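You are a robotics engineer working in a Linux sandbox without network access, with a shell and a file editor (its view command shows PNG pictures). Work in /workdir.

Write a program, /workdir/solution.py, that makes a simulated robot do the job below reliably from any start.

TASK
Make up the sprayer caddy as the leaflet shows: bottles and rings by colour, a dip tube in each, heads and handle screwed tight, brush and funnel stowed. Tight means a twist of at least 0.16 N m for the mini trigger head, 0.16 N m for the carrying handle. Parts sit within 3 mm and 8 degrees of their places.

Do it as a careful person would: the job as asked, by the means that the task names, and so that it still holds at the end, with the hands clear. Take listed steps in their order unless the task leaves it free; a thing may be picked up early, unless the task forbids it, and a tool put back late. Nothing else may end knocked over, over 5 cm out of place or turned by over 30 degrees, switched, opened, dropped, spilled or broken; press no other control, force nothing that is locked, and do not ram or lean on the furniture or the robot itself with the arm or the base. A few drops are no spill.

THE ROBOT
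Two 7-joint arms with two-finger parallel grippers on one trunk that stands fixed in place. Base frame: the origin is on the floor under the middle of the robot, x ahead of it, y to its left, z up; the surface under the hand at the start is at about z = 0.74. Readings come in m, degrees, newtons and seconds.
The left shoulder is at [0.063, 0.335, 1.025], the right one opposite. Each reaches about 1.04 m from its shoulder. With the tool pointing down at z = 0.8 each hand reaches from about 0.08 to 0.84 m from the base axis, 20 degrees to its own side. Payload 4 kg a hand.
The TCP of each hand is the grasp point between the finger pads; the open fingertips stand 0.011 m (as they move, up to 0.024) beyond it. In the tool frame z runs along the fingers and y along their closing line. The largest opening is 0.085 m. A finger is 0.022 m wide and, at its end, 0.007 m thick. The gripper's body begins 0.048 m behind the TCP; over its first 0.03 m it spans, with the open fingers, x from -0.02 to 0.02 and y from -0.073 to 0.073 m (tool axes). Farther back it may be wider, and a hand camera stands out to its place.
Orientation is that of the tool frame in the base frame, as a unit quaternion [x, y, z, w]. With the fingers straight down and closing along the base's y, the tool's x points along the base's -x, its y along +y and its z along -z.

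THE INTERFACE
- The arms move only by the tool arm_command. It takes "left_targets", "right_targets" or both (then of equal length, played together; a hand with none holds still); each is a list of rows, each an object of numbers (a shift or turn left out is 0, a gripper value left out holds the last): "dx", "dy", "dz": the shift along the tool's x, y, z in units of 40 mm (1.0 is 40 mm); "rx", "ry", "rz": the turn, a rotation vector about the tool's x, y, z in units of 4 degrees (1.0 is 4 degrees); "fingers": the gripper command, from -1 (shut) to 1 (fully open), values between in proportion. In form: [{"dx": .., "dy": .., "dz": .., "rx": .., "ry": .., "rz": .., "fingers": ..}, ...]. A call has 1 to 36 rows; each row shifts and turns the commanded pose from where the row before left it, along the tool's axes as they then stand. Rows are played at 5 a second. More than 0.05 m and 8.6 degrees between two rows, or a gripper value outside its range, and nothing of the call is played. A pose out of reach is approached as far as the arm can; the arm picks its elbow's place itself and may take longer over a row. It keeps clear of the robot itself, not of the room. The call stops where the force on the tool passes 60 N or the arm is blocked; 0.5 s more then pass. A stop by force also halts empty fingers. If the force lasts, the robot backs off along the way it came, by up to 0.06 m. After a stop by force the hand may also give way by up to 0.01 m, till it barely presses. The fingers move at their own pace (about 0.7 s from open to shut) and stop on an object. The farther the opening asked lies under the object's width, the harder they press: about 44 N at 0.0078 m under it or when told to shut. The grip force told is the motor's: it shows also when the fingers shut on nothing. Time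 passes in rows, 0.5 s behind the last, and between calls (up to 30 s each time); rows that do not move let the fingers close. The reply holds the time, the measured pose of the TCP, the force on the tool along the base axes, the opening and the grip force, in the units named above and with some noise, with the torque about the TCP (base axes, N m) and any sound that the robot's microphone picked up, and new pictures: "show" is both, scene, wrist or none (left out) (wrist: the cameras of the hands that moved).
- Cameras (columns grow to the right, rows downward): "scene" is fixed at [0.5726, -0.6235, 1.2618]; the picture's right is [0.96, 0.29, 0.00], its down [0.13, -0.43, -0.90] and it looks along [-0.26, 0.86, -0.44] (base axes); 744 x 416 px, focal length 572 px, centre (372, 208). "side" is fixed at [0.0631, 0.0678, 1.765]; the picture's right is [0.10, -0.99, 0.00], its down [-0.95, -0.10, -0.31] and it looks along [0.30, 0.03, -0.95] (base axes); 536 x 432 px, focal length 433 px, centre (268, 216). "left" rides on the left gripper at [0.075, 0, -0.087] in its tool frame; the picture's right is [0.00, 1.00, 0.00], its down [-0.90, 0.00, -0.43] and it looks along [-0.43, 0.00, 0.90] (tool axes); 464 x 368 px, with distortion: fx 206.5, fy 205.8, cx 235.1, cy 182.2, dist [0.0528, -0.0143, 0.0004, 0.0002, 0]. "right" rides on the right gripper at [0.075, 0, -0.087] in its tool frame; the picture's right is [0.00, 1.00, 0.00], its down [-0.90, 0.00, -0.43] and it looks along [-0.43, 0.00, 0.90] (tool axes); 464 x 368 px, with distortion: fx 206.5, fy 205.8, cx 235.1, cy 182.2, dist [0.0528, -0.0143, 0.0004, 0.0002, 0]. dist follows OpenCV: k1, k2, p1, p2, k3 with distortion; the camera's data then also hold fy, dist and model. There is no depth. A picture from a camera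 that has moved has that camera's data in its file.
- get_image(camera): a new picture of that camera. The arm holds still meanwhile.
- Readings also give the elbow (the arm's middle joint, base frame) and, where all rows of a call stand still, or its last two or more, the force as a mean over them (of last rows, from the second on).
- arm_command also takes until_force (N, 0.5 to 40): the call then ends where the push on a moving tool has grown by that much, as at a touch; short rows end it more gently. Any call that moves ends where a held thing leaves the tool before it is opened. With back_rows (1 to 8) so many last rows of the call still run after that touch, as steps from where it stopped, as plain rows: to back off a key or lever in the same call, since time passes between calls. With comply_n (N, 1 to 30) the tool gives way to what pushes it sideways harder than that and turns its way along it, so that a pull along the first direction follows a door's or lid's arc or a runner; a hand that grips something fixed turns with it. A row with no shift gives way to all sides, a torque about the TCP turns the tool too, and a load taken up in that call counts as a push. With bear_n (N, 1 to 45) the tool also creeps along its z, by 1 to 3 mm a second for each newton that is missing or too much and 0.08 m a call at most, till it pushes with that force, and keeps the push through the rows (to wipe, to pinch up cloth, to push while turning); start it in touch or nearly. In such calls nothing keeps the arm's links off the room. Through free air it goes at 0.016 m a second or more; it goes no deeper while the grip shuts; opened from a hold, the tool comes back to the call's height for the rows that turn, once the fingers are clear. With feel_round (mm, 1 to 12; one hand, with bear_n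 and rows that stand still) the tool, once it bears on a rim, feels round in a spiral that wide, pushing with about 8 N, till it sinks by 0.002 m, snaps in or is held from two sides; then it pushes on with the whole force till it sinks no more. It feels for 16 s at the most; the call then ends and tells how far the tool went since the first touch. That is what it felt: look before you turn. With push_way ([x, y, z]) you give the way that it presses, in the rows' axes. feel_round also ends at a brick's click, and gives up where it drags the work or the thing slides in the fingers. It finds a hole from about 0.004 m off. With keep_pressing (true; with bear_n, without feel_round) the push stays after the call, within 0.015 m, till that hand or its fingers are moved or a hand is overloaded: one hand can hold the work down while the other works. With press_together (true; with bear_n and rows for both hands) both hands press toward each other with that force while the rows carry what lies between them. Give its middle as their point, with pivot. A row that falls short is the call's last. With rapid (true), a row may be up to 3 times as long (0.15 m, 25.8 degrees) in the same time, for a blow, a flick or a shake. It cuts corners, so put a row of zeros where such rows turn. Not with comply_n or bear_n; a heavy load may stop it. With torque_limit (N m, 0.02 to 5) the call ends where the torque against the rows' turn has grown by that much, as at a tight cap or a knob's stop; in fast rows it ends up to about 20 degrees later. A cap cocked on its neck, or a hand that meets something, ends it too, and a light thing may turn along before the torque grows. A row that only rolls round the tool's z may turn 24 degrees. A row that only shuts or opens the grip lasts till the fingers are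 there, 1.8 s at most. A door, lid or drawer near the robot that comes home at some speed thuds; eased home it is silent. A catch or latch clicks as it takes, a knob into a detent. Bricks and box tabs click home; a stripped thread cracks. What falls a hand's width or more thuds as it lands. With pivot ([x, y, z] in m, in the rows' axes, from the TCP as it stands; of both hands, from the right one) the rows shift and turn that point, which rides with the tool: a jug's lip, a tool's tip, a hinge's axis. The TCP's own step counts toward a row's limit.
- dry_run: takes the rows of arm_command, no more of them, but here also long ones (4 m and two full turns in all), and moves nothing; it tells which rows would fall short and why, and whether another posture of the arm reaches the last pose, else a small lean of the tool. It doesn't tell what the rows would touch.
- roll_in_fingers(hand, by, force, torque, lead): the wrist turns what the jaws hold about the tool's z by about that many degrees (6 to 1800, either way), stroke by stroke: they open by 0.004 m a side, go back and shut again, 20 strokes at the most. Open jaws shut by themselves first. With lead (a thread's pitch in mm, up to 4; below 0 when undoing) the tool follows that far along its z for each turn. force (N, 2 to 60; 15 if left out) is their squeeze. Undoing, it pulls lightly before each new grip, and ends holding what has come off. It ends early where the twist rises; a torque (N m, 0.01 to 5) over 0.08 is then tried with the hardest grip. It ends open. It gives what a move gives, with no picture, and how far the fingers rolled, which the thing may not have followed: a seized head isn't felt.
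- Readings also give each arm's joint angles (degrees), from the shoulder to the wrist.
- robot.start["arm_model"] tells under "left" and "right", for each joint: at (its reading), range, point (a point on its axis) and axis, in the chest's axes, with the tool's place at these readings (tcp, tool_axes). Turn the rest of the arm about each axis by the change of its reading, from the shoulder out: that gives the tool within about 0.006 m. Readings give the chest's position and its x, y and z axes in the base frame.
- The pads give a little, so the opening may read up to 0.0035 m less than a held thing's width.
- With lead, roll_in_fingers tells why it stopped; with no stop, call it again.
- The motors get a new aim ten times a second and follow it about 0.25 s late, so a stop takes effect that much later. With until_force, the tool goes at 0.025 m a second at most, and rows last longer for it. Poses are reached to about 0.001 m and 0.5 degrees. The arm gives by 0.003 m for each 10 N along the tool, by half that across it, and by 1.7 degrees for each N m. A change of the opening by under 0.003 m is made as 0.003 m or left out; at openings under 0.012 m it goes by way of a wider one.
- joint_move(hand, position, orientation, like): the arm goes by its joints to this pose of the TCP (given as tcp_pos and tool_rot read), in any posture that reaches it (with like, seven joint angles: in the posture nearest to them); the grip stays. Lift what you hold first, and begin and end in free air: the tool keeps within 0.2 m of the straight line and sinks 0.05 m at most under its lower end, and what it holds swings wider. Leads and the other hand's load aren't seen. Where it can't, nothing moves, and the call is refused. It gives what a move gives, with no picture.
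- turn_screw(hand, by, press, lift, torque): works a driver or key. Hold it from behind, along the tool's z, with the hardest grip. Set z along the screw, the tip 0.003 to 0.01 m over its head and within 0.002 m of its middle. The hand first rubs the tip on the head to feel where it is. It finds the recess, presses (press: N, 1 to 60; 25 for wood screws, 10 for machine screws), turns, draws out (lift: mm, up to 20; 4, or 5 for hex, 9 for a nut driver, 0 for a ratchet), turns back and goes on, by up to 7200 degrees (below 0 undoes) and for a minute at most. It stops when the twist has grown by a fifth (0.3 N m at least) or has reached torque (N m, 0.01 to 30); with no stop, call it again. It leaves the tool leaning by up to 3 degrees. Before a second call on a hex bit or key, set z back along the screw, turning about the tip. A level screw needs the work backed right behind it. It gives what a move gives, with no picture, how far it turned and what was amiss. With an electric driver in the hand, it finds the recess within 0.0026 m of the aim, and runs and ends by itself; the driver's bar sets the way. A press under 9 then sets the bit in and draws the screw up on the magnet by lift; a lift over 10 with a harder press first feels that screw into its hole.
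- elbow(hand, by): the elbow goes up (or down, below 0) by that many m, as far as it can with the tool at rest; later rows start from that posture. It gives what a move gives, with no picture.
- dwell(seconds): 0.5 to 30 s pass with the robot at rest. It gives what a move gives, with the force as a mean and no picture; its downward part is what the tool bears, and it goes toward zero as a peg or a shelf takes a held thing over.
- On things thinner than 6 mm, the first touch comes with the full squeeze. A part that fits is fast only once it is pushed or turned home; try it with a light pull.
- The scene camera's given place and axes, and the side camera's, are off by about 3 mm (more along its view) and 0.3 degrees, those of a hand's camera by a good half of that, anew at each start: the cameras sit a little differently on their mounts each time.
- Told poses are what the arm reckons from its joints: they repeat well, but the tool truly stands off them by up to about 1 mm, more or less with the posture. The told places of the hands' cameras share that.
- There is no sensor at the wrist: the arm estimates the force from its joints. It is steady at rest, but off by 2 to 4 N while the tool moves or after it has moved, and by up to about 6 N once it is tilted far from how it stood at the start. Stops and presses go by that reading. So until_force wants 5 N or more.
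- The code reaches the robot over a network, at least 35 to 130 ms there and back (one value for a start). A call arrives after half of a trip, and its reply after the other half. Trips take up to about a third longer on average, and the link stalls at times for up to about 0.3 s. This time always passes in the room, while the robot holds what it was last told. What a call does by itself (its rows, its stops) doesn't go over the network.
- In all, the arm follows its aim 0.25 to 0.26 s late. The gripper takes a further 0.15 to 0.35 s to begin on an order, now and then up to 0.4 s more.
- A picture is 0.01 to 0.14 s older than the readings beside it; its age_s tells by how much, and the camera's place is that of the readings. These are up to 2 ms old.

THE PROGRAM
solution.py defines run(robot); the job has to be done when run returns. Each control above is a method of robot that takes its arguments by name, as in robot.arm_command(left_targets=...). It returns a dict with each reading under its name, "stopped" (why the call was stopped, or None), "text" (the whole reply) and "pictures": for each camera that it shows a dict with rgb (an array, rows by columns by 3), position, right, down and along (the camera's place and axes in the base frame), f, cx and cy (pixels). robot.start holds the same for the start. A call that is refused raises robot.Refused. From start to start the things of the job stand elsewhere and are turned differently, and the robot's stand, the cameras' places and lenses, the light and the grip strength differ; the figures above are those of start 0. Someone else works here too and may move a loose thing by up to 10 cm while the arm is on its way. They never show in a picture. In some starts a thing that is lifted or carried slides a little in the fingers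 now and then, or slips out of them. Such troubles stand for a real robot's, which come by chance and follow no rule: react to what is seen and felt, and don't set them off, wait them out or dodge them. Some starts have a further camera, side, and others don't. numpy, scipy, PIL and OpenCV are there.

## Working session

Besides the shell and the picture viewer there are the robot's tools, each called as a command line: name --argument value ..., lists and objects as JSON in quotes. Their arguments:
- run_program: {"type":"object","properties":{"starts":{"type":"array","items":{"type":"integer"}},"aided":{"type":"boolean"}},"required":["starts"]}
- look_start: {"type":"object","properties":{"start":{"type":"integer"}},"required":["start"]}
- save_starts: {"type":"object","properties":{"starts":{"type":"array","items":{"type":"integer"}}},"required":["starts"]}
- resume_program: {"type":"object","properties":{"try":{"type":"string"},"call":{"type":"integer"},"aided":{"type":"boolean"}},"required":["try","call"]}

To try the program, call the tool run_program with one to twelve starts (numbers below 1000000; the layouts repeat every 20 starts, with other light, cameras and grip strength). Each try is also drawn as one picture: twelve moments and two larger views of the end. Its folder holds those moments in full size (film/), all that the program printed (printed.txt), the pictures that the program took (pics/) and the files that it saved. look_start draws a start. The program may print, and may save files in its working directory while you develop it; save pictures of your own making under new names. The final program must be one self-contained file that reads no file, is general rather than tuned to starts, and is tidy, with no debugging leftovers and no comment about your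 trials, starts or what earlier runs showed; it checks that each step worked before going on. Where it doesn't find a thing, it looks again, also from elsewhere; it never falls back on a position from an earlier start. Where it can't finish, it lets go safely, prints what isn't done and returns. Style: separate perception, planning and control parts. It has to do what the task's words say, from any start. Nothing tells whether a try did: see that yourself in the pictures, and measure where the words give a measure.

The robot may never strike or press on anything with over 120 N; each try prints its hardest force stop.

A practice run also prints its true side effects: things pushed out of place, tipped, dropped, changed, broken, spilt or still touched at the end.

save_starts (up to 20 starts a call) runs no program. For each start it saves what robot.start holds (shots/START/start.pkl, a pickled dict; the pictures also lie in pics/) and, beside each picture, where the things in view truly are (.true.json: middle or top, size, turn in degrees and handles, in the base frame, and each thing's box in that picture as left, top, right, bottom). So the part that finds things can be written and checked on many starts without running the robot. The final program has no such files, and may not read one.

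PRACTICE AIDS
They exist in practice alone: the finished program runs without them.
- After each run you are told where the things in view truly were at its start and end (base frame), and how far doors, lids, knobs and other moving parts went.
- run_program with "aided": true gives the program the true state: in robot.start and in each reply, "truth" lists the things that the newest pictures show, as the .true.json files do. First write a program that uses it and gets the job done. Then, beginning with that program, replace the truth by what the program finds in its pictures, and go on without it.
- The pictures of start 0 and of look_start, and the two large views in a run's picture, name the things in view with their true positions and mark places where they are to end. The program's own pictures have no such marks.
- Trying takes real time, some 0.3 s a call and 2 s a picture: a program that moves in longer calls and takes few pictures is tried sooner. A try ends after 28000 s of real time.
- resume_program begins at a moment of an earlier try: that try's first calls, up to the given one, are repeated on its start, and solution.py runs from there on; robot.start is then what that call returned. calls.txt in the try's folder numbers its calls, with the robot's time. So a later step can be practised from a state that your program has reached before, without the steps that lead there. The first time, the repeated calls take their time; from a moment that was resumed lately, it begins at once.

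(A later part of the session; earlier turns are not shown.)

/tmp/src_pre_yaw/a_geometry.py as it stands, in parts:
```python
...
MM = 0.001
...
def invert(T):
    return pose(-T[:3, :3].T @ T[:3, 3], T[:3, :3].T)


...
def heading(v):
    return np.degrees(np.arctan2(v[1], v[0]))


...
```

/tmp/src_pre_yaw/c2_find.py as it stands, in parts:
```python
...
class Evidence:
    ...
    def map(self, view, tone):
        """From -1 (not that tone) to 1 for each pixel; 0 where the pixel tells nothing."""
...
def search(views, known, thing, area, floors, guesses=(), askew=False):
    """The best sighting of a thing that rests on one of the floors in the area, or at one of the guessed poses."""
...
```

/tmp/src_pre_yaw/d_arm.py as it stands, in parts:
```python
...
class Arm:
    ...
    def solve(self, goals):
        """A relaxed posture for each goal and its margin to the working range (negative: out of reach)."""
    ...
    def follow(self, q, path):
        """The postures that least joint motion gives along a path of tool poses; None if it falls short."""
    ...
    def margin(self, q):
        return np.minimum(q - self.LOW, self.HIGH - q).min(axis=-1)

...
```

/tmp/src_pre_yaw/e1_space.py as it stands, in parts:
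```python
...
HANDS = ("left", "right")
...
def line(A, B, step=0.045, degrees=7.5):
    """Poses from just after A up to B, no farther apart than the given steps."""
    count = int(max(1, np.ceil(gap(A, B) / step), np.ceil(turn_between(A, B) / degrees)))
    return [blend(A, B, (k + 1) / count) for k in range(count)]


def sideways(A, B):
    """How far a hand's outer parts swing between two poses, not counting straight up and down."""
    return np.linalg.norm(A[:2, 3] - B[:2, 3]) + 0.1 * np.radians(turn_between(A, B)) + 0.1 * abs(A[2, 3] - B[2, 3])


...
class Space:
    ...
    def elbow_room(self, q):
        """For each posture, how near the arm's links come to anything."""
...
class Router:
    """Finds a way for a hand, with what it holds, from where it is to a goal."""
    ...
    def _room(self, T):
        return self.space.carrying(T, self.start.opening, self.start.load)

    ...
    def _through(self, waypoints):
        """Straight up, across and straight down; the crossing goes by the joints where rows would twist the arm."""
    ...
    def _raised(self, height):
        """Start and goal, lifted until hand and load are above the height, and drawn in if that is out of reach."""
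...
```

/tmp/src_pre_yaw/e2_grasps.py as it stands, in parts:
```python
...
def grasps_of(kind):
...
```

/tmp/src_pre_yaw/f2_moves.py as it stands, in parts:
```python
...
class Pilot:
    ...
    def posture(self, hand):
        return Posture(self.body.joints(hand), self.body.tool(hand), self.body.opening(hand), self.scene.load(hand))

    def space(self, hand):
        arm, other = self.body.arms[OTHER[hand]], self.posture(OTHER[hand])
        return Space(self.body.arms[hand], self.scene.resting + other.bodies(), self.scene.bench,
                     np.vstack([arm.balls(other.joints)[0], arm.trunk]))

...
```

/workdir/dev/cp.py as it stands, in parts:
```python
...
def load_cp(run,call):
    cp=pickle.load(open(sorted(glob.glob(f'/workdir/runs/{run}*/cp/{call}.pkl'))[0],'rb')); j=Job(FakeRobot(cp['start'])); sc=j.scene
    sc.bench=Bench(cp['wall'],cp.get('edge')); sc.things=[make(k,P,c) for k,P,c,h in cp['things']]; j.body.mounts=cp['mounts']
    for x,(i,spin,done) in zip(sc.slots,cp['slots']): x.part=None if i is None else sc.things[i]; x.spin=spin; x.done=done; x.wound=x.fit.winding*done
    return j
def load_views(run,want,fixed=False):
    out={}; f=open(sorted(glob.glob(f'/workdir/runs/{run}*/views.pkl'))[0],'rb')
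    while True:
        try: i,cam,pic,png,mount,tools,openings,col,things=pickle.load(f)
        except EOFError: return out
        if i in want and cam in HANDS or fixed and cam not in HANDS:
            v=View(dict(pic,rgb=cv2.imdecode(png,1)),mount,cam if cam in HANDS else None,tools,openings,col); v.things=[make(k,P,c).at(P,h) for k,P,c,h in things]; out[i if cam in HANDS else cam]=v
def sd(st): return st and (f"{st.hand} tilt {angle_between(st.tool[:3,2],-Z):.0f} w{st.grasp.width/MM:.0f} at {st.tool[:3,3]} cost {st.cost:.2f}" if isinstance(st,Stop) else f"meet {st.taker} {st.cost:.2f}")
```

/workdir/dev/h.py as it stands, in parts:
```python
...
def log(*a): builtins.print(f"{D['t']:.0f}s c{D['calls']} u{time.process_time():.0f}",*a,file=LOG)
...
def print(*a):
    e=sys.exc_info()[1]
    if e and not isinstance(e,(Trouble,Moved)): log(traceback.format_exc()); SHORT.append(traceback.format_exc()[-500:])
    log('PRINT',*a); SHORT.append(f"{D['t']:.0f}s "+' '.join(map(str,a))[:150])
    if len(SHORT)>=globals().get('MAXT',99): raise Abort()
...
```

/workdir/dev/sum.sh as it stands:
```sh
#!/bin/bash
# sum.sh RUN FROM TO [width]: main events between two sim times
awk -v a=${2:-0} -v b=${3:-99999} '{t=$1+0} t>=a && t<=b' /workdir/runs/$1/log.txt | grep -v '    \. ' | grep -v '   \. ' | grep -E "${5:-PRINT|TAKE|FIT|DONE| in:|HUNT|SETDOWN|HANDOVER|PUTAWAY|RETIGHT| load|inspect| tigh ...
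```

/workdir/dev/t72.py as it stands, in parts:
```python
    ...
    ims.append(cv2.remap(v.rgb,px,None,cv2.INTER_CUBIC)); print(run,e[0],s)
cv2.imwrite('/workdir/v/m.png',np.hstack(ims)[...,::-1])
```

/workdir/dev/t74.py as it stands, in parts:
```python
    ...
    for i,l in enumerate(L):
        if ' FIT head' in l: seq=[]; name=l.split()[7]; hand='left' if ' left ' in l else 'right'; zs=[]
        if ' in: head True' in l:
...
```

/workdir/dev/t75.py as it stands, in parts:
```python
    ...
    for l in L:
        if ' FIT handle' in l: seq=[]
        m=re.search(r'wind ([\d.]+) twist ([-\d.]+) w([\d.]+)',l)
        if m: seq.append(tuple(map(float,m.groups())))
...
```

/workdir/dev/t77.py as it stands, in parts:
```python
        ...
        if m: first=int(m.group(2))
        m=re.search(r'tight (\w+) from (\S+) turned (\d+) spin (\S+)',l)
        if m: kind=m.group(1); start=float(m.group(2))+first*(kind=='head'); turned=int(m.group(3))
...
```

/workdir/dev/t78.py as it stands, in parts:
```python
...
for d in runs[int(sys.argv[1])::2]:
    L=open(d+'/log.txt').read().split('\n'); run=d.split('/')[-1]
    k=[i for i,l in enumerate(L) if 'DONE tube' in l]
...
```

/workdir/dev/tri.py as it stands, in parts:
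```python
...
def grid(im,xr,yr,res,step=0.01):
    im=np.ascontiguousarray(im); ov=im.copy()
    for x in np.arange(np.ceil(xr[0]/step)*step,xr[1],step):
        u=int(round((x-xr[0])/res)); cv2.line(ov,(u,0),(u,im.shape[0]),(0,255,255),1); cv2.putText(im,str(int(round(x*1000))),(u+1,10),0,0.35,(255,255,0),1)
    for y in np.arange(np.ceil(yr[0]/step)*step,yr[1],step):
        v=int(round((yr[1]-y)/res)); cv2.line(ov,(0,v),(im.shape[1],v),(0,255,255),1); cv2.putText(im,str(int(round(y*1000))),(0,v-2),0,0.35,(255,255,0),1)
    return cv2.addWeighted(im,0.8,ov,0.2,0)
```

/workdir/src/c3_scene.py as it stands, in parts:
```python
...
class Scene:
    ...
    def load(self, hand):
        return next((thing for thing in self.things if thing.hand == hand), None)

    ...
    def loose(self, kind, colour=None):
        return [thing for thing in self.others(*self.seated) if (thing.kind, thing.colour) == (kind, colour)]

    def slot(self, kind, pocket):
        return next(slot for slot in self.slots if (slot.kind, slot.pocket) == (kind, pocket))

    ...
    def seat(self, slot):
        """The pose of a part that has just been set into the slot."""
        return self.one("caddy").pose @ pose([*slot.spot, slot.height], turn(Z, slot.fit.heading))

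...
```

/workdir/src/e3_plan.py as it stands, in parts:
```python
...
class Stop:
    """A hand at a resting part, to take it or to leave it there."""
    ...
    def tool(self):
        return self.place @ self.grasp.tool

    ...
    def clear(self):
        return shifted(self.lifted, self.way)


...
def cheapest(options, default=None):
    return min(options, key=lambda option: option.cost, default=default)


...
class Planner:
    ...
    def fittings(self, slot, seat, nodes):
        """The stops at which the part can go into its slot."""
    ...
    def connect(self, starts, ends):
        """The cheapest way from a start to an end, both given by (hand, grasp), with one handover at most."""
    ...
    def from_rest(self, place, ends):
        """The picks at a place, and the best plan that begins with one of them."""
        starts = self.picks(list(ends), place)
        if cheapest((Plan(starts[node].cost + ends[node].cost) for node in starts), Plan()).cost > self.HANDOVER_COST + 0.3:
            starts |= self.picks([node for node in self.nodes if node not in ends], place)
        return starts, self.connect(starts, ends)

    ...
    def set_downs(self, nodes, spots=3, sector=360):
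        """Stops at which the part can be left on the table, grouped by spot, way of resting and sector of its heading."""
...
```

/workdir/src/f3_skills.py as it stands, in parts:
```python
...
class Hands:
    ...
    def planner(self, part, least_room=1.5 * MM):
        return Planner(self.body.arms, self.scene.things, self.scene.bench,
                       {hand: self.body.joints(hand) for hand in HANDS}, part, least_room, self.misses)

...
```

```bash
cd /workdir && cat src/e1_space.py; ls runs/033_start60/cp | sort -n | tail -3
```

```text
# ======================================================================================
# Planning: free space and routes through it
# ======================================================================================

HANDS = ("left", "right")
OTHER = dict(left="right", right="left")
FAR = 0.02              # more room than this makes no difference
FACING = turn(Z, 180) @ DOWN     # fingers down, with the last joint in the middle of its range
PARKED = {hand: pose([0.56, y, 1.42], turn(Y, -50) @ FACING) for hand, y in dict(left=0.345, right=-0.345).items()}
OPEN_AIR = TABLE + 0.125         # nothing loose stands higher than this, apart from the caddy's own parts


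def whole_hand(opening):
    return hand_shape(round(opening, 3))


def advanced(T, distance):
    """The tool pose moved along its own fingers."""
    return shifted(T, distance * T[:3, 2])


def line(A, B, step=0.045, degrees=7.5):
    """Poses from just after A up to B, no farther apart than the given steps."""
    count = int(max(1, np.ceil(gap(A, B) / step), np.ceil(turn_between(A, B) / degrees)))
    return [blend(A, B, (k + 1) / count) for k in range(count)]


def sideways(A, B):
    """How far a hand's outer parts swing between two poses, not counting straight up and down."""
    return np.linalg.norm(A[:2, 3] - B[:2, 3]) + 0.1 * np.radians(turn_between(A, B)) + 0.1 * abs(A[2, 3] - B[2, 3])


def separation(shape, T, things, limit=FAR):
    """How near a shape comes to the things; negative where it enters one."""
    if things:
        back = invert(T)
        distances = shape.distance(carry(back, [thing.centre for thing in things]))
        for distance, thing in zip(distances, things):
            if distance < thing.shape.radius + limit and limit > -2 * MM:
                relative = back @ thing.pose
                limit = shape.nearest(carry(relative, thing.shape.probes), limit)
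                limit = thing.shape.nearest(carry(invert(relative), shape.probes), limit)
    return limit


@dataclass
class Posture:
    """How an arm stands, and what its hand holds."""
    joints: np.ndarray
    tool: np.ndarray
    opening: float
    load: Thing = None

    def bodies(self):
        """The hand and its load as things in the base frame."""
        hand = Thing("gripper", whole_hand(self.opening), self.tool)
        return [hand] + ([self.load.at(self.tool @ self.load.pose)] if self.load else [])

    def lowest(self, tool):
        """The height of the lowest point of hand and load at a tool pose."""
        bodies = replace(self, tool=tool).bodies()
        return min(carry(body.pose, body.shape.corners)[:, 2].min() for body in bodies)


class Space:
    """The room as one arm meets it: table, wall, the robot's stand, things and the other arm."""

    STAND = 0.13        # the hands stay ahead of this x
    SLACK = 4 * MM      # by which the wall may be nearer than it seems

    def __init__(self, arm, things, bench, other_balls):
        self.arm, self.things, self.bench, self.balls = arm, list(things), bench, other_balls

    def bounds(self, shape, poses):
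        """For each pose, the room to the table, the wall and the stand."""
        corners = shape.corners @ poses[..., :3, :3].swapaxes(-1, -2) + poses[..., None, :3, 3]
        low, high = [self.STAND, -np.inf, TABLE - 1.5 * MM], [np.inf, self.bench.wall - self.SLACK, np.inf]
        return np.minimum(corners - low, high - corners).min(axis=(-1, -2))

    def room(self, shape, T, also=()):
        to_arm = shape.distance(carry(invert(T), self.balls)).min() - Arm.GIRTH
        return separation(shape, T, self.things + list(also), min(FAR, self.bounds(shape, T), to_arm))

    def elbow_room(self, q):
        """For each posture, how near the arm's links come to anything."""
        balls = self.arm.balls(q)
        room = np.minimum(self.bench.wall - self.SLACK - balls[..., 1], balls[..., 2] - TABLE)
        room = np.minimum(room, np.linalg.norm(balls[:, :, None] - self.balls, axis=3).min(axis=2) - Arm.GIRTH)
        for thing in self.things:
            near = np.linalg.norm(balls - thing.centre, axis=2) < thing.shape.radius + Arm.GIRTH + FAR
            room[near] = np.minimum(room[near], thing.shape.distance(carry(invert(thing.pose), balls[near])))
        return room.min(axis=1) - Arm.GIRTH

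    def carrying(self, T, opening, load):
        """The room round a hand and its load."""
        room = self.room(whole_hand(opening), T)
        return min(room, self.room(load.shape, T @ load.pose)) if load else room


@dataclass
class Leg:
    """A stretch of a route: tool poses to be passed in rows or, with their postures, by the joints."""
    poses: list
    postures: np.ndarray = None


class Router:
    """Finds a way for a hand, with what it holds, from where it is to a goal."""

    MARGIN = 0.015

    def __init__(self, space, start, goal):
        self.space, self.arm, self.start, self.goal = space, space.arm, start, goal
        self.keep_over_table = start.load is not None       # so that a load that slips does not fall to the floor
        self.relaxed = self.arm.solve(goal)[0][0]
        self.ends = [(T, self._room(T)) for T in (start.tool, goal)]
        self.least_elbow_room = min(0.012, space.elbow_room([start.joints, self.relaxed]).min() - 2 * MM)
        self.least_margin = min(0, self.arm.margin(start.joints) - 1)

    def _room(self, T):
        return self.space.carrying(T, self.start.opening, self.start.load)

    def _clear(self, poses, postures):
        if (postures is None or self.arm.margin(postures).min() < self.least_margin
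                or self.space.elbow_room(postures).min() < self.least_elbow_room):
            return False
        for T in poses[::2] + poses[1::2]:
            needed = min([self.MARGIN] + [0.7 * room - 1.5 * MM + 0.15 * sideways(T, end) for end, room in self.ends])
            if self._room(T) < needed:
                return False
        return True

    def _over_table(self, poses):
        if not self.keep_over_table:
            return True
        xs = [carry(T, self.start.load.centre)[0] for T in poses]
        return min(xs) > min(self.space.bench.bears_from + 0.07, xs[0], xs[-1]) - 0.015

    def _by_rows(self, q, A, B):
        poses = line(A, B, 0.015, 6)
        postures = self.arm.follow(q, poses)
        return (Leg(line(A, B)), postures[-1]) if self._clear(poses, postures) else None

    def _by_joints(self, q, A, B):
        (end,), (margin,) = self.arm.solve(B)
        postures = np.linspace(q, end, 3 + int(max(np.abs(end - q).max() / 5, gap(A, B) / 0.02)))[1:]
        poses = list(self.arm.forward(postures)[0])
        sinks = min(T[2, 3] for T in poses) < min(A[2, 3], B[2, 3]) - 0.04
        if margin < 0 or sinks or not self._over_table([A, *poses]) or not self._clear(poses, postures):
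            return None
        return Leg(poses[:-1] + [B], postures), end

    def _through(self, waypoints):
        """Straight up, across and straight down; the crossing goes by the joints where rows would twist the arm."""
        legs, q, stops = [], self.start.joints, [self.start.tool, *waypoints, self.goal]
        for k, (A, B) in enumerate(zip(stops, stops[1:])):
            crossing = 0 < k < len(stops) - 2
            if gap(A, B) < 1e-6 and turn_between(A, B) < 1e-3 and not crossing:
                continue
            found = self._by_rows(q, A, B)
            if crossing and (found is None or np.abs(found[1] - self.arm.solve(B)[0][0]).max() > 22):
                for_now = found if k < len(stops) - 3 else None       # a later crossing can still untwist the arm
                found = min(self._room(A), self._room(B)) >= self.MARGIN and self._by_joints(q, A, B) or for_now
            if found is None:
                return None
            legs.append(found[0])
            q = found[1]
        return legs

    def _can_be_at(self, T, from_start):
        if self.space.bounds(whole_hand(self.start.opening), T) < self.MARGIN:
            return False
        if not from_start:
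            return self.arm.solve(T)[1][0] > 2
        postures = self.arm.follow(self.start.joints, line(self.start.tool, T))
        return postures is not None and self.arm.margin(postures[-1]) > min(2, self.arm.margin(self.start.joints) - 1)

    def _raised(self, height):
        """Start and goal, lifted until hand and load are above the height, and drawn in if that is out of reach."""
        ends = []
        for T in self.start.tool, self.goal:
            rise = max(0.0, height - self.start.lowest(T))
            inward = unit(([0.42, self.arm.shoulder[1] / 2, 0] - T[:3, 3]) * [1, 1, 0])
            options = [shifted(T, rise * Z + pull * inward) for pull in (0, 0.03, 0.06, 0.1, 0.15)]
            ends.append(next((option for option in options if self._can_be_at(option, not ends)), options[0]))
        return ends

    def find(self):
        """The legs of a route, or None."""
        for height in (0.0, 0.87, 0.91, 0.95, 1.0):
            legs = self._through(self._raised(height) if height else [self.start.tool, self.goal])
            if legs:
                return legs
        random = np.random.default_rng(0)
        for _ in range(24):
            ends = self._raised(random.uniform(0.88, 1.02))
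            share = random.uniform(0, 1)
            halfway = self.arm.forward((1 - share) * self.start.joints + share * self.relaxed)[0][0]
            place = [0.42, self.arm.shoulder[1] / 2, 1.08] + random.uniform(-1, 1, 3) * [0.08, 0.12, 0.06]
            legs = self._through([ends[0], pose(place, halfway[:3, :3]), ends[1]])
            if legs:
                return legs
        if self.keep_over_table:
            self.keep_over_table = False
            return self.find()
        return None
794.pkl
890.pkl
921.pkl
```

```bash
cd /workdir && cat > dev/t79.py <<'E'
from cp import *
j=load_cp('033_start60',921); sc=j.scene
v=load_views('033_start60',[166])[166]
sc.things=v.things if False else sc.things
part=sc.loose('brush')[0]; slot=sc.slot('brush',None)
held=[t for t in v.things if t.hand][0]; part.pose,part.hand=held.pose,'right'
r=dict(j.body.readings)
for h in HANDS:
    r[h+'_tcp_pos']=v.tools[h][:3,3]; r[h+'_tool_rot']=Rotation.from_matrix(v.tools[h][:3,:3]).as_quat(); r[h+'_opening']=v.openings[h]
r['right_joint angles']=[46,45,-11,54,8,82,-14]; r['left_joint angles']=[12,0,15,57,-3,74,3]; j.body.readings=r
g=min(grasps_of('brush'),key=lambda g:np.abs(g.tool-invert(part.pose))[2].sum()); j.hands.grasp=g
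p=j.hands.planner(part); ends=p.fittings(slot,sc.seat(slot),p.nodes)
for (h,gg),s in ends.items(): print(sd(s),s.way,s.rise,s.opening,'heading',heading(s.tool[:3,0]))
plan=p.plan(slot,sc.seat(slot),j.hands.held(part)); s=plan.step; print(sd(s),s.way,s.clear[:3,3],heading(s.tool[:3,0]))
R=Router(j.pilot.space('right'),j.pilot.posture('right'),s.clear)
print('ends',[e[1] for e in R.ends],R.least_elbow_room,'margin',R.arm.solve(s.clear))
for height in (0.0,0.87,0.91,0.95,1.0):
    w=R._raised(height) if height else [R.start.tool,R.goal]
    print(height,[x[:3,3] for x in w],R._through(w) is not None)
    stops=[R.start.tool,*w,R.goal]; q=R.start.joints
    for A,B in zip(stops,stops[1:]):
        poses=line(A,B,0.015,6); post=R.arm.follow(q,poses)
        if post is None: print('   none'); break
        q=post[-1]
        print('   ',R.arm.margin(post).min().round(1),R.space.elbow_room(post).min().round(3),np.array([R._room(T)*1000 for T in poses]).round(1),np.array([1000*min([R.MARGIN] + [0.7 * room - 1.5 * MM + 0.15 * sideways(T, end) for end, room in R.ends]) for T in poses]).round(1))
E
cd dev && python3 t79.py
```

```text
left tilt 0 w15 at [0.503 0.182 0.862] cost 0.28 [0.   0.   0.07] 0.023 0.0287 heading 40.405409925739875
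left tilt 0 w15 at [0.503 0.182 0.862] cost 0.28 [0.   0.   0.07] 0.023 0.0287 heading 40.40540992573988
left tilt 30 w15 at [0.508 0.184 0.865] cost 0.91 [0.   0.   0.07] 0.023 0.022699999999999998 heading 25.40540992587466
left tilt 30 w15 at [0.508 0.184 0.873] cost 0.87 [0.   0.   0.07] 0.023 0.0287 heading 25.40540992587466
left tilt 15 w15 at [0.503 0.183 0.864] cost 0.55 [0.   0.   0.07] 0.023 0.022699999999999998 heading 55.40540992577842
left tilt 15 w15 at [0.503 0.183 0.864] cost 0.60 [0.   0.   0.07] 0.023 0.022699999999999998 heading -124.5945900742216
left tilt 30 w15 at [0.508 0.184 0.873] cost 0.97 [0.   0.   0.07] 0.023 0.0287 heading -154.59459007412536
left tilt 30 w15 at [0.508 0.184 0.865] cost 1.02 [0.   0.   0.07] 0.023 0.022699999999999998 heading -154.59459007412536
right tilt 0 w15 at [0.503 0.182 0.862] cost 0.33 [0.   0.   0.07] 0.023 0.0287 heading 40.405409925739875
right tilt 0 w15 at [0.503 0.182 0.862] cost 0.33 [0.   0.   0.07] 0.023 0.0287 heading 40.40540992573988
right tilt 0 w15 at [0.503 0.182 0.862] cost 0.36 [0.   0.   0.07] [0.503 0.182 0.955] 40.44703647046216
ends [np.float64(0.016070202889421178), np.float64(0.014336105877806756)] 0.012 margin (array([[49.315, 60.047,  1.349, 24.457, -1.137, 95.617, -8.306]]), array([10.457]))
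0.0 [array([0.446, 0.133, 0.974]), array([0.503, 0.182, 0.955])] False
    29.4 0.273 [16.1] [9.7]
    10.2 0.262 [10.9  3.8 -4.7 -4.2  2.  14.3] [11.7 13.6 14.4 12.4 10.5  8.5]
    10.1 0.262 [14.3] [8.5]
0.87 [array([0.446, 0.133, 0.974]), array([0.503, 0.182, 0.974])] False
    29.4 0.273 [16.1] [9.7]
    4.6 0.26 [10.9  3.8 -4.7 -4.2  2.  14.5] [11.6 13.5 14.5 12.6 10.7  8.8]
    7.6 0.261 [14.5 14.3] [8.7 8.5]
0.91 [array([0.446, 0.133, 1.014]), array([0.496, 0.153, 1.014])] False
    22.7 0.244 [17.7 17.7 17.7] [ 9.9 10.1 10.3]
    11.9 0.247 [17.8 20.  20.  20. ] [12.4 14.4 15.  13.9]
    10.1 0.262 [17.4  6.2  5.6  9.6 14.3] [12.8 11.8 10.7  9.6  8.5]
0.95 [array([0.446, 0.133, 1.054]), array([0.489, 0.124, 1.054])] False
    15.1 0.218 [17.7 17.7 17.7 17.7 17.7 20. ] [ 9.9 10.1 10.3 10.5 10.7 10.9]
    10.3 0.226 [20. 20. 20.] [13.2 15.  15. ]
    10.1 0.247 [20.  20.  20.  19.3  7.5  4.4  8.3 14.3] [15.  15.  15.  13.8 12.5 11.2  9.8  8.5]
1.0 [array([0.446, 0.133, 1.104]), array([0.48 , 0.085, 1.104])] False
    3.1 0.078 [17.7 17.7 17.7 17.7 18.7 20.  20.  20.  20. ] [10.  10.2 10.4 10.6 10.8 11.  11.3 11.5 11.7]
    4.3 0.09 [20. 20. 20. 20.] [13.9 15.  15.  15. ]
    8.1 0.234 [20.  20.  20.  20.  20.  20.  20.  18.9  7.5  3.7  7.8 14.3] [15.  15.  15.  15.  15.  15.  15.  14.3 12.8 11.4 10.   8.5]
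```

```bash
cd /workdir && cat >> dev/t79.py <<'E'
j.hands.misses+= [s.tool]*5
p=j.hands.planner(part); ends=p.fittings(slot,sc.seat(slot),p.nodes)
for (h,gg),e in ends.items(): print(sd(e),heading(e.tool[:3,0]))
held=j.hands.held(part); node=('right',held); starts={node:Stop(*node,None,0.0)}
print(p.connect(starts,ends).cost)
for stops in p.set_downs([node]):
    st=cheapest(stops.values()); print('setdown',sd(st))
    if st: a,b=p.from_rest(st.place,ends); print('   ',len(a),b.cost)
print(p.plan(slot,sc.seat(slot),held).cost)
E
cd dev && python3 t79.py | tail -32; bash sum.sh 033_start60 1655 1700 200
```

```text
    10.1 0.262 [14.3] [8.5]
0.87 [array([0.446, 0.133, 0.974]), array([0.503, 0.182, 0.974])] False
    29.4 0.273 [16.1] [9.7]
    4.6 0.26 [10.9  3.8 -4.7 -4.2  2.  14.5] [11.6 13.5 14.5 12.6 10.7  8.8]
    7.6 0.261 [14.5 14.3] [8.7 8.5]
0.91 [array([0.446, 0.133, 1.014]), array([0.496, 0.153, 1.014])] False
    22.7 0.244 [17.7 17.7 17.7] [ 9.9 10.1 10.3]
    11.9 0.247 [17.8 20.  20.  20. ] [12.4 14.4 15.  13.9]
    10.1 0.262 [17.4  6.2  5.6  9.6 14.3] [12.8 11.8 10.7  9.6  8.5]
0.95 [array([0.446, 0.133, 1.054]), array([0.489, 0.124, 1.054])] False
    15.1 0.218 [17.7 17.7 17.7 17.7 17.7 20. ] [ 9.9 10.1 10.3 10.5 10.7 10.9]
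    10.3 0.226 [20. 20. 20.] [13.2 15.  15. ]
    10.1 0.247 [20.  20.  20.  19.3  7.5  4.4  8.3 14.3] [15.  15.  15.  13.8 12.5 11.2  9.8  8.5]
1.0 [array([0.446, 0.133, 1.104]), array([0.48 , 0.085, 1.104])] False
    3.1 0.078 [17.7 17.7 17.7 17.7 18.7 20.  20.  20.  20. ] [10.  10.2 10.4 10.6 10.8 11.  11.3 11.5 11.7]
    4.3 0.09 [20. 20. 20. 20.] [13.9 15.  15.  15. ]
    8.1 0.234 [20.  20.  20.  20.  20.  20.  20.  18.9  7.5  3.7  7.8 14.3] [15.  15.  15.  15.  15.  15.  15.  14.3 12.8 11.4 10.   8.5]
left tilt 30 w15 at [0.508 0.184 0.865] cost 0.91 25.40540992587466
left tilt 30 w15 at [0.508 0.184 0.873] cost 0.87 25.40540992587466
left tilt 0 w15 at [0.503 0.182 0.862] cost 0.32 -139.59459007426014
left tilt 0 w15 at [0.503 0.182 0.862] cost 0.32 -139.59459007426014
left tilt 15 w15 at [0.503 0.183 0.864] cost 0.60 -124.5945900742216
left tilt 30 w15 at [0.508 0.184 0.873] cost 0.97 -154.59459007412536
left tilt 30 w15 at [0.508 0.184 0.865] cost 1.02 -154.59459007412536
left tilt 15 w15 at [0.503 0.183 0.864] cost 8.05 55.40540992577842
right tilt 0 w15 at [0.503 0.182 0.862] cost 7.83 40.405409925739875
right tilt 0 w15 at [0.503 0.182 0.862] cost 7.83 40.40540992573988
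inf
setdown None
setdown None
setdown None
7.86187891596834
1655s c974 u176 PRINT Trouble: no free route for the right hand.
1661s c976 u176 PUTAWAY brush
1681s c983 u176 PRINT Not done: brush.
```

```bash
cd /workdir && cat > dev/t80.py <<'E'
import glob,re,numpy as np
import matplotlib; matplotlib.use('Agg'); import matplotlib.pyplot as plt
G={'early':[],'late':[],'handle':[]}
for d in sorted(glob.glob('/workdir/runs/03[0-9]_start*')):
    L=open(d+'/log.txt').read().split('\n'); seq=[]; z=0
    for l in L:
        if ' FIT head' in l or ' FIT handle' in l: seq=[]
        m=re.search(r'\. arm_c .*\[ ?([-\d. ]+)\] F \[([-\d., ]+)\]',l)
        if m: z=float(m.group(1).split()[2]); F=float(m.group(2).split(',')[2])
        m=re.search(r'wind ([\d.]+) twist ([-\d.]+) w([\d.]+)',l)
        if m: seq.append((*map(float,m.groups()),z,F))
        m=re.search(r'  tight (\w+)',l)
        if m and len(seq)>6:
            s=np.array(seq); end=720 if m.group(1)=='head' else 1080
            s[:,0]-=end; s[:,1]-=np.median(s[s[:,0]<-15,1]); s[:,2]-=np.median(s[s[:,0]<-15,2])
            if -12<s[-1,0]<45: G['handle' if end>800 else 'early' if s[-1,0]<10 else 'late'].append(s)
fig,ax=plt.subplots(2,3,figsize=(15,8))
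for k,(n,g) in enumerate(G.items()):
    a=np.vstack(g); a=a[a[:,0]>-65]
    ax[0,k].plot(a[:,0],a[:,1],'.',alpha=.4); ax[0,k].set_title(f'{n} {len(g)}'); ax[0,k].grid(); ax[0,k].set_xlim(-65,40); ax[0,k].set_ylim(-.3,.9)
    ax[1,k].plot(a[:,0],a[:,2]*1000+np.random.randn(len(a))*.02,'.',alpha=.4); ax[1,k].grid(); ax[1,k].set_xlim(-65,40); ax[1,k].set_ylim(-.3,1.5)
plt.tight_layout(); plt.savefig('/workdir/v/m.png',dpi=70)
E
python3 dev/t80.py
```

```text
Traceback (most recent call last):
  File "/workdir/dev/t80.py", line 2, in <module>
    import matplotlib; matplotlib.use('Agg'); import matplotlib.pyplot as plt
    ^^^^^^^^^^^^^^^^^
ModuleNotFoundError: No module named 'matplotlib'
```

```bash
cd /workdir && python3 - <<'E'
s=open('dev/t80.py').read()
s=s.replace("import matplotlib; matplotlib.use('Agg'); import matplotlib.pyplot as plt\n","")
s=s[:s.index('fig,ax')]+'''
for n,g in G.items():
    a=np.vstack(g); print(n,len(g))
    for lo in list(range(-64,-16,10))+list(range(-16,44,4)):
        w=10 if lo<-16 else 4
        b=a[(a[:,0]>=lo)&(a[:,0]<lo+w)]
        if len(b)>2: print(f'  {lo:4d}..{lo+w:3d} n{len(b):3d} ang {b[:,0].mean():6.1f} twist {b[:,1].mean():.3f} +-{b[:,1].std():.2f} open {b[:,2].mean()*1000:.2f}')
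'''
open('dev/t80.py','w').write(s)
E
python3 dev/t80.py
```

```text
early 44
   -64..-54 n 44 ang  -59.9 twist 0.004 +-0.08 open 0.00
   -54..-44 n 45 ang  -49.9 twist 0.011 +-0.07 open 0.00
   -44..-34 n 44 ang  -39.9 twist 0.013 +-0.05 open 0.00
   -34..-24 n 44 ang  -29.9 twist -0.019 +-0.07 open 0.00
   -24..-14 n 45 ang  -19.9 twist 0.001 +-0.07 open 0.00
   -12.. -8 n 44 ang  -10.4 twist 0.157 +-0.10 open 0.09
    -8.. -4 n 44 ang   -6.6 twist 0.254 +-0.09 open 0.26
    -4..  0 n 43 ang   -2.9 twist 0.397 +-0.07 open 0.40
     0..  4 n 26 ang    0.9 twist 0.461 +-0.09 open 0.53
     4..  8 n  5 ang    4.6 twist 0.510 +-0.09 open 0.82
late 88
   -64..-54 n 88 ang  -60.0 twist -0.008 +-0.06 open 0.00
   -54..-44 n 91 ang  -49.9 twist 0.014 +-0.08 open 0.00
   -44..-34 n 89 ang  -40.0 twist -0.007 +-0.05 open 0.00
   -34..-24 n 91 ang  -29.9 twist -0.004 +-0.07 open 0.00
   -24..-14 n 88 ang  -20.0 twist 0.014 +-0.07 open 0.00
   -16..-12 n  4 ang  -12.3 twist 0.024 +-0.06 open 0.00
   -12.. -8 n 86 ang  -10.1 twist 0.033 +-0.08 open 0.00
    -8.. -4 n 87 ang   -6.1 twist 0.044 +-0.08 open 0.00
    -4..  0 n 89 ang   -2.1 twist 0.061 +-0.09 open 0.00
     0..  4 n 87 ang    1.9 twist 0.081 +-0.08 open 0.01
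     4..  8 n 89 ang    5.8 twist 0.109 +-0.08 open 0.02
     8.. 12 n 87 ang    9.7 twist 0.132 +-0.08 open 0.04
    12.. 16 n 89 ang   13.7 twist 0.181 +-0.09 open 0.21
    16.. 20 n 86 ang   17.5 twist 0.214 +-0.08 open 0.29
    20.. 24 n 82 ang   21.4 twist 0.253 +-0.09 open 0.35
    24.. 28 n 65 ang   25.2 twist 0.304 +-0.07 open 0.39
    28.. 32 n 43 ang   29.1 twist 0.360 +-0.07 open 0.57
    32.. 36 n 16 ang   33.1 twist 0.355 +-0.08 open 0.68
    36.. 40 n  3 ang   37.1 twist 0.388 +-0.09 open 0.53
handle 33
   -64..-54 n 33 ang  -60.2 twist -0.013 +-0.06 open 0.00
   -54..-44 n 34 ang  -50.1 twist -0.006 +-0.08 open 0.00
   -44..-34 n 34 ang  -40.2 twist 0.015 +-0.06 open 0.00
   -34..-24 n 33 ang  -30.2 twist -0.009 +-0.06 open 0.00
   -24..-14 n 36 ang  -20.1 twist 0.071 +-0.06 open 0.00
   -12.. -8 n 30 ang  -10.5 twist 0.193 +-0.06 open 0.00
    -8.. -4 n 33 ang   -6.6 twist 0.247 +-0.08 open 0.02
    -4..  0 n 32 ang   -2.7 twist 0.248 +-0.08 open 0.04
     0..  4 n 36 ang    1.2 twist 0.531 +-0.21 open 0.37
     4..  8 n 12 ang    4.9 twist 0.642 +-0.17 open 1.11
```

```bash
cd /workdir && cat > dev/t81.py <<'E'
import glob,re,numpy as np,collections
R=collections.defaultdict(list)
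for d in sorted(glob.glob('/workdir/runs/0[23][0-9]_start*')):
    try: L=open(d+'/log.txt').read().split('\n')
    except: continue
    out={}; n=int(d.split('start')[1])
    for l in L:
        m=re.search(r'FIT head at the (\w+) pocket (\w+)',l)
        if m: p=m.group(1); h=m.group(2)
        m=re.search(r'  tight head.*turned (\d+)',l)
        if m: out[p]=m.group(1)+h[0]
    if out: R[n%20].append(f"{d.split('/')[-1]:12s} "+' '.join(f"{p[0]}:{out.get(p,'-'):5s}" for p in('green','yellow','red','blue')))
for k in sorted(R): print(k); print('\n'.join('   '+x for x in R[k]))
E
python3 dev/t81.py
```

```text
0
   024_start0   g:752r  y:-     r:-     b:-    
   025_start0   g:752r  y:751l  r:-     b:754l 
   029_start20  g:721l  y:741l  r:741r  b:749l 
   031_start40  g:742r  y:749l  r:721r  b:753l 
   033_start60  g:749l  y:749l  r:721l  b:749l 
1
   025_start1   g:728l  y:729l  r:765l  b:721l 
   029_start21  g:753l  y:756l  r:721l  b:749l 
   031_start41  g:746l  y:717l  r:737l  b:742l 
2
   023_start2   g:780r  y:732l  r:-     b:-    
   024_start2   g:757r  y:-     r:-     b:-    
   025_start2   g:724r  y:762l  r:729l  b:725l 
   029_start22  g:721l  y:745l  r:749l  b:761l 
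   031_start42  g:745l  y:717l  r:721l  b:736l 
3
   023_start3   g:831l  y:-     r:-     b:-    
   025_start3   g:761l  y:759r  r:763r  b:725l 
   030_start23  g:746l  y:753l  r:745r  b:753l 
   031_start43  g:749l  y:721l  r:717r  b:746l 
4
   023_start4   g:732l  y:822l  r:868l  b:-    
   025_start4   g:761l  y:721l  r:751l  b:763l 
   029_start24  g:749l  y:721l  r:741l  b:721r 
   031_start44  g:753l  y:750l  r:-     b:753l 
5
   024_start5   g:722l  y:-     r:-     b:-    
   025_start5   g:766l  y:753r  r:740l  b:762l 
   029_start25  g:749l  y:721l  r:753l  b:717l 
   032_start45  g:749l  y:746l  r:738l  b:745l 
6
   023_start6   g:740l  y:-     r:-     b:-    
   025_start6   g:725l  y:763r  r:721l  b:755l 
   029_start26  g:745l  y:1023l r:760r  b:-    
   030_start26  g:749l  y:717l  r:720r  b:743l 
   032_start46  g:721r  y:724l  r:721l  b:753r 
7
   024_start7   g:1081r y:-     r:-     b:-    
   025_start7   g:749r  y:844l  r:725l  b:757l 
   029_start27  g:721r  y:749l  r:721l  b:717l 
   032_start47  g:721l  y:753l  r:753l  b:716l 
8
   025_start8   g:721l  y:753l  r:-     b:771l 
   029_start28  g:717l  y:741l  r:745l  b:738l 
   032_start48  g:739r  y:717l  r:741r  b:718l 
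9
   025_start9   g:763r  y:1055r r:771l  b:-    
   029_start29  g:769r  y:749r  r:753l  b:741l 
   032_start49  g:749r  y:749l  r:722l  b:717l 
10
   026_start10  g:721r  y:-     r:-     b:721l 
   030_start30  g:725r  y:745l  r:745r  b:741l 
   032_start50  g:745r  y:745r  r:717l  b:753l 
11
   026_start11  g:741l  y:749l  r:733l  b:749l 
   030_start31  g:745l  y:717l  r:724l  b:721l 
   032_start51  g:742l  y:745l  r:753l  b:745l 
12
   026_start12  g:717l  y:1067r r:745r  b:753r 
   030_start32  g:745l  y:839l  r:745r  b:745l 
   032_start52  g:749r  y:749l  r:717l  b:749l 
13
   026_start13  g:741l  y:760l  r:745r  b:753r 
   030_start33  g:757l  y:749r  r:765r  b:753l 
   032_start53  g:741l  y:749l  r:721l  b:721r 
14
   026_start14  g:721l  y:749l  r:725l  b:745l 
   030_start34  g:749r  y:749l  r:745r  b:749l 
   031_start34  g:741r  y:749l  r:749r  b:749l 
15
   026_start15  g:721l  y:721l  r:749r  b:745l 
   030_start35  g:717l  y:758l  r:717r  b:741l 
   031_start35  g:749l  y:745l  r:717r  b:721l 
16
   026_start16  g:753l  y:745l  r:753l  b:737l 
   030_start36  g:749r  y:749l  r:716l  b:742l 
   032_start56  g:725l  y:745l  r:721l  b:745l 
17
   026_start17  g:1041r y:749l  r:749l  b:-    
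   030_start37  g:721r  y:753l  r:739l  b:716l 
   031_start37  g:717l  y:744l  r:741l  b:734l 
   033_start57  g:717l  y:721l  r:749l  b:721l 
18
   026_start18  g:717r  y:721l  r:721l  b:745l 
   031_start38  g:742r  y:753l  r:749l  b:-    
   033_start58  g:741l  y:749l  r:721l  b:741l 
19
   026_start19  g:76r   y:721l  r:756l  b:717l 
   031_start39  g:742r  y:742l  r:728l  b:757l 
   033_start59  g:721l  y:721l  r:745l  b:720l 
```

```bash
cd /workdir && ls shots/3/pics/ && python3 -c "
import json,glob
t=json.load(open(glob.glob('shots/3/pics/*scene*.true.json')[0]))
print(json.dumps(t)[:3500])"; grep -l "truth-est" runs/*/log.txt | head -20
```

```text
000_left.json
000_left.png
000_left.true.json
000_right.json
000_right.png
000_right.true.json
000_scene.json
000_scene.png
000_scene.true.json
000_side.json
000_side.png
000_side.true.json
{"time_s": 0.0, "things": [{"name": "sprayer caddy", "centre": [0.525, 0.15, 0.765], "size": [0.176, 0.176, 0.05], "yaw": -90.0, "tilt": 0, "foot_top_z": [0.74, 0.79], "box": [373, 239, 460, 286]}, {"name": "blue square bottle", "centre": [0.379, 0.448, 0.79], "size": [0.042, 0.042, 0.101], "yaw": -163.0, "tilt": 0, "foot_top_z": [0.74, 0.841], "box": [367, 183, 384, 222]}, {"name": "blue neck ring", "centre": [0.334, 0.164, 0.744], "size": [0.033, 0.033, 0.009], "yaw": -132.0, "tilt": 0, "foot_top_z": [0.74, 0.749], "box": [328, 255, 343, 265]}, {"name": "dip tube", "centre": [0.597, -0.115, 0.799], "size": [0.02, 0.02, 0.098], "yaw": 93.0, "tilt": 0, "foot_top_z": [0.75, 0.848], "box": [441, 284, 453, 335]}, {"name": "red square bottle", "centre": [0.432, 0.345, 0.79], "size": [0.042, 0.042, 0.101], "yaw": -41.0, "tilt": 0, "foot_top_z": [0.74, 0.841], "box": [379, 197, 400, 237]}, {"name": "red neck ring", "centre": [0.364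, 0.309, 0.744], "size": [0.033, 0.033, 0.009], "yaw": -98.0, "tilt": 0, "foot_top_z": [0.74, 0.749], "box": [354, 233, 367, 241]}, {"name": "dip tube", "centre": [0.561, -0.117, 0.799], "size": [0.02, 0.02, 0.098], "yaw": 93.0, "tilt": 0, "foot_top_z": [0.75, 0.848], "box": [420, 282, 432, 334]}, {"name": "yellow square bottle", "centre": [0.577, 0.319, 0.79], "size": [0.042, 0.042, 0.101], "yaw": 59.0, "tilt": 0, "foot_top_z": [0.74, 0.841], "box": [435, 203, 458, 243]}, {"name": "yellow neck ring", "centre": [0.319, 0.101, 0.744], "size": [0.033, 0.033, 0.009], "yaw": 50.0, "tilt": 0, "foot_top_z": [0.74, 0.749], "box": [315, 267, 330, 277]}, {"name": "dip tube", "centre": [0.525, -0.118, 0.799], "size": [0.02, 0.02, 0.098], "yaw": 93.0, "tilt": 0, "foot_top_z": [0.75, 0.848], "box": [399, 281, 411, 333]}, {"name": "green square bottle", "centre": [0.527, 0.403, 0.79], "size": [0.042, 0.042, 0.101], "yaw": 39.0, "tilt": 0, "foot_top_z": [0.74, 0.841], "box": [418, 191, 439, 232]}, {"name": "green neck ring", "centre": [0.421, 0.277, 0.744], "size": [0.033, 0.033, 0.009], "yaw": -74.0, "tilt": 0, "foot_top_z": [0.74, 0.749], "box": [374, 239, 384, 248]}, {"name": "dip tube", "centre": [0.489, -0.12, 0.799], "size": [0.02, 0.02, 0.098], "yaw": 93.0, "tilt": 0, "foot_top_z": [0.75, 0.848], "box": [378, 280, 390, 331]}, {"name": "neck brush", "centre": [0.449, -0.122, 0.798], "size": [0.015, 0.015, 0.1], "yaw": 93.0, "tilt": 0, "foot_top_z": [0.748, 0.848], "box": [356, 279, 366, 322]}, {"name": "mini funnel", "centre": [0.368, -0.1, 0.774], "size": [0.044, 0.042, 0.064], "yaw": 167.0, "tilt": 53, "foot_top_z": [0.733, 0.815], "box": [311, 292, 339, 317]}, {"name": "mini trigger head", "centre": [0.65, -0.02, 0.752], "size": [0.05, 0.027, 0.046], "yaw": 47.0, "tilt": 98,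 "foot_top_z": [0.735, 0.769], "box": [463, 295, 491, 321]}]}
runs/019_start2/log.txt
runs/022_start2/log.txt
runs/023_start0/log.txt
runs/023_start1/log.txt
runs/023_start2/log.txt
runs/023_start3/log.txt
runs/023_start4/log.txt
runs/023_start6/log.txt
runs/024_start0/log.txt
runs/024_start2/log.txt
runs/024_start5/log.txt
runs/024_start7/log.txt
runs/025_start0/log.txt
runs/025_start1/log.txt
runs/025_start2/log.txt
runs/025_start3/log.txt
runs/025_start4/log.txt
runs/025_start5/log.txt
runs/025_start6/log.txt
runs/025_start7/log.txt
```

```bash
cd /workdir && cat runs/03[0-9]_start*/log.txt | grep -oiE "(sound|heard|click|crack|thud|microphone)[^\[]{0,100}" | sed -E 's/[0-9.]+/N/g' | sort | uniq -c | sort -rn | head -20; cat runs/033_start57/calls.txt | sed -n 440,480p | cut -c1-200
```

```text
      1 heard: thud stopped (right hand): the held thing left the tool; the commanded pose is now the measured on
      1 heard: thud stopped (left hand): the held thing left the tool; the commanded pose is now the measured one
440 663.6 s arm_command
441 664.9 s arm_command
442 665.9 s arm_command
443 666.0 s get_image
444 666.2 s get_image
445 668.2 s arm_command
446 672.8 s arm_command
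447 675.0 s arm_command
448 682.9 s arm_command
449 683.6 s arm_command
450 684.6 s arm_command
451 687.2 s arm_command
452 688.0 s arm_command
453 690.2 s arm_command
454 691.0 s arm_command
455 696.6 s arm_command
456 698.2 s arm_command
457 704.0 s arm_command
458 704.8 s arm_command
459 707.0 s arm_command
460 707.8 s arm_command
461 713.2 s arm_command
462 715.0 s arm_command
463 720.6 s arm_command
464 721.4 s arm_command
465 723.4 s arm_command
466 724.2 s arm_command
467 729.7 s arm_command
468 732.1 s arm_command
469 733.5 s arm_command
470 735.1 s arm_command
471 736.7 s arm_command
472 738.4 s arm_command
473 740.0 s arm_command
474 741.6 s arm_command
475 742.8 s arm_command
476 744.1 s arm_command
477 744.9 s arm_command
478 746.5 s arm_command
479 748.8 s arm_command
480 749.8 s arm_command
```

```bash
cd /workdir && for s in 57 58 59 60; do echo == $s; grep -E "FIT tube| in: tube|FIT ring| in: ring|  tight head|FIT head" runs/033_start$s/log.txt | cut -d' ' -f4- | cut -c1-110 | paste - - | awk '{$1=$1};1' | sed -E 's/at \[[^]]*\] cost [^ ]+ open [^ ]+ rise [^ ]+//' | cut -c1-170; done
```

```text
== 57
FIT ring at the green pocket left tilt 0 w32  in: ring True calls 2 d[ 0.3 -0.3 -0.2] r[-0. 0. -0.] seat [0.5417 0.0548 0.824 ]
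FIT ring at the yellow pocket left tilt 1 w32  in: ring True calls 2 d[-0.1 -0.4 0.2] r[ 0.3 -0.4 0.3] seat [0.5462 0.1548 0.824 ]
FIT ring at the red pocket left tilt 0 w32  in: ring True calls 2 d[ 0.8 -0.1 -0. ] r[0. 0.1 0.1] seat [0.6413 0.0498 0.824 ]
FIT ring at the blue pocket left tilt 0 w32  in: ring True calls 2 d[ 0.6 -0.5 -0.2] r[-0. -0.2 0.2] seat [0.6464 0.15 0.824 ]
FIT tube at the green pocket right tilt 12 w12  in: tube True calls 2 d[ 1.1 -0.2 0.6] r[-0.1 0.1 -0.1] seat [0.5426 0.0543 0.7626]
FIT tube at the yellow pocket right tilt 12 w12  in: tube True calls 2 d[-0.2 -0.3 -0.3] r[ 0.1 -0.2 0.2] seat [0.5463 0.1543 0.7626]
FIT tube at the red pocket right tilt 12 w12  in: tube True calls 2 d[0.4 1. 0.2] r[ 0.1 -0. 0.3] seat [0.6411 0.0496 0.7626]
FIT tube at the blue pocket right tilt 24 w12  in: tube True calls 2 d[ 0.3 -0.6 0.1] r[-0.2 -0.2 -0.1] seat [0.6458 0.15 0.7626]
FIT head at the green pocket left tilt 0 w18  tight head from 110 turned 717 spin 2
FIT head at the yellow pocket left tilt 1 w18  tight head from 110 turned 721 spin -1
FIT head at the red pocket left tilt 1 w18  tight head from 110 turned 749 spin -30
FIT head at the blue pocket left tilt 0 w18  tight head from 110 turned 721 spin -1
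== 58
FIT ring at the green pocket right tilt 0 w32  in: ring False calls 9 d[-0.4 -1.2 18.7] r[ 0.3 -0.3 -0.2] seat [0.4683 0.0707 0.824 ]
FIT ring at the green pocket right tilt 0 w32  FIT ring at the yellow pocket right tilt 0 w32 at [0.4655 0.1722 0.8493] cost 0.10 open 0.046 rise 0.029
in: ring True calls 2 d[-0.1 0.4 0.2] r[-0.1 0.1 -0. ] seat [0.464 0.1707 0.824 ] FIT ring at the red pocket right tilt 0 w32 
in: ring True calls 2 d[0.4 0.5 0.2] r[-0.1 -0.3 -0. ] seat [0.5688 0.077 0.824 ] FIT ring at the blue pocket left tilt 1 w32 
in: ring True calls 2 d[ 0.8 -0.3 0.1] r[-0.2 -0.3 -0.1] seat [0.5637 0.1764 0.824 ] FIT ring at the green pocket left tilt 1 w32 
in: ring True calls 2 d[ 0.3 -0.7 0.1] r[-0. -0.1 0.1] seat [0.4675 0.0712 0.824 ] FIT tube at the green pocket right tilt 12 w12 
in: tube True calls 2 d[0.1 0.4 2.1] r[-0.1 0.1 0. ] seat [0.4683 0.0706 0.7626] FIT tube at the yellow pocket right tilt 12 w12 
in: tube True calls 2 d[0. 0.9 0.9] r[ 0.3 -0.1 -0. ] seat [0.4644 0.1702 0.7626] FIT tube at the red pocket right tilt 12 w12 
in: tube True calls 2 d[-0.7 0.6 1.5] r[-0.3 -0. -0.1] seat [0.5687 0.0759 0.7626] FIT tube at the blue pocket right tilt 13 w12 
in: tube True calls 2 d[ 0.6 -0.1 0.5] r[-0.2 0.3 0.1] seat [0.5632 0.1757 0.7626] FIT head at the green pocket left tilt 1 w18 
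tight head from 110 turned 741 spin -21 FIT head at the yellow pocket left tilt 1 w18 
tight head from 120 turned 749 spin -29 FIT head at the red pocket left tilt 1 w18 
tight head from 110 turned 721 spin -1 FIT head at the blue pocket left tilt 0 w18 
tight head from 110 turned 741 spin -21
== 59
FIT ring at the green pocket right tilt 0 w32  in: ring True calls 2 d[0.1 0.6 0.4] r[ 0.2 -0.1 -0.1] seat [0.4703 0.1403 0.824 ]
FIT ring at the yellow pocket left tilt 11 w32  in: ring True calls 2 d[-0.1 0.1 0.4] r[-0.2 -0.2 -0.1] seat [0.4677 0.2398 0.824 ]
FIT ring at the red pocket left tilt 10 w32  in: ring True calls 2 d[-0.2 0.1 0. ] r[-0. -0.2 -0. ] seat [0.57 0.1419 0.824 ]
FIT ring at the blue pocket left tilt 11 w32  in: ring True calls 2 d[-0.2 0.1 -0.1] r[ 0. 0. -0.1] seat [0.5675 0.2421 0.824 ]
FIT tube at the green pocket left tilt 1 w12  in: tube True calls 2 d[-0.4 0.1 0. ] r[-0.2 -0.2 -0.1] seat [0.4695 0.1393 0.7626]
FIT tube at the yellow pocket left tilt 12 w12  in: tube True calls 2 d[-0.5 0.1 -0.7] r[-0.1 0.3 0.1] seat [0.465 0.2393 0.7626]
FIT tube at the red pocket left tilt 12 w12  in: tube True calls 2 d[ 1.2 0.2 -0.3] r[ 0.3 -0. -0.1] seat [0.5676 0.1416 0.7626]
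FIT tube at the blue pocket left tilt 12 w12  in: tube True calls 2 d[-0.3 -0.8 0.3] r[-0.2 -0.1 -0.1] seat [0.5646 0.2425 0.7626]
FIT head at the green pocket left tilt 0 w18  tight head from 111 turned 721 spin -1
FIT head at the yellow pocket left tilt 1 w18  tight head from 110 turned 721 spin -1
FIT head at the red pocket left tilt 0 w18  tight head from 110 turned 745 spin -25
FIT head at the blue pocket left tilt 1 w18  tight head from 110 turned 720 spin -0
== 60
FIT ring at the green pocket right tilt 0 w32  in: ring True calls 2 d[ 0.2 0.7 -0.1] r[-0.1 -0. -0.1] seat [0.3824 0.1399 0.824 ]
FIT ring at the yellow pocket right tilt 0 w32  in: ring True calls 2 d[0.1 0.5 0. ] r[ 0.3 -0. 0.1] seat [0.3874 0.2394 0.824 ]
FIT ring at the red pocket right tilt 11 w32  in: ring True calls 2 d[ 0.4 0.7 -0.2] r[-0.2 -0.1 -0.1] seat [0.4822 0.1334 0.824 ]
FIT ring at the blue pocket left tilt 11 w32  in: ring True calls 2 d[-0.1 0.2 0.2] r[0. 0.2 0.1] seat [0.4871 0.2359 0.824 ]
FIT tube at the green pocket left tilt 13 w12  in: tube True calls 2 d[ 0.9 -0.8 -0.6] r[-0.1 -0.3 -0.1] seat [0.3832 0.141 0.7626]
FIT tube at the yellow pocket left tilt 12 w12  in: tube True calls 2 d[-0.1 0.3 -0.8] r[-0.1 0.1 -0. ] seat [0.3882 0.2401 0.7626]
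FIT tube at the red pocket right tilt 0 w12  in: tube True calls 2 d[-0.3 0.7 -0.7] r[-0.1 -0.2 0.1] seat [0.4805 0.1346 0.7626]
FIT tube at the blue pocket left tilt 0 w12  in: tube True calls 2 d[ 1. -0.5 -0.3] r[-0.1 -0. -0.1] seat [0.4865 0.2358 0.7626]
FIT head at the green pocket left tilt 2 w18  FIT head at the green pocket left tilt 1 w18 at [0.3815 0.1421 0.8958] cost 0.31 open 0.032 rise 0.025
tight head from 111 turned 749 spin -29 FIT head at the yellow pocket left tilt 1 w18 
tight head from 110 turned 749 spin -30 FIT head at the red pocket left tilt 0 w18 
tight head from 110 turned 721 spin -0 FIT head at the blue pocket left tilt 1 w18 
tight head from 120 turned 749 spin -29
```

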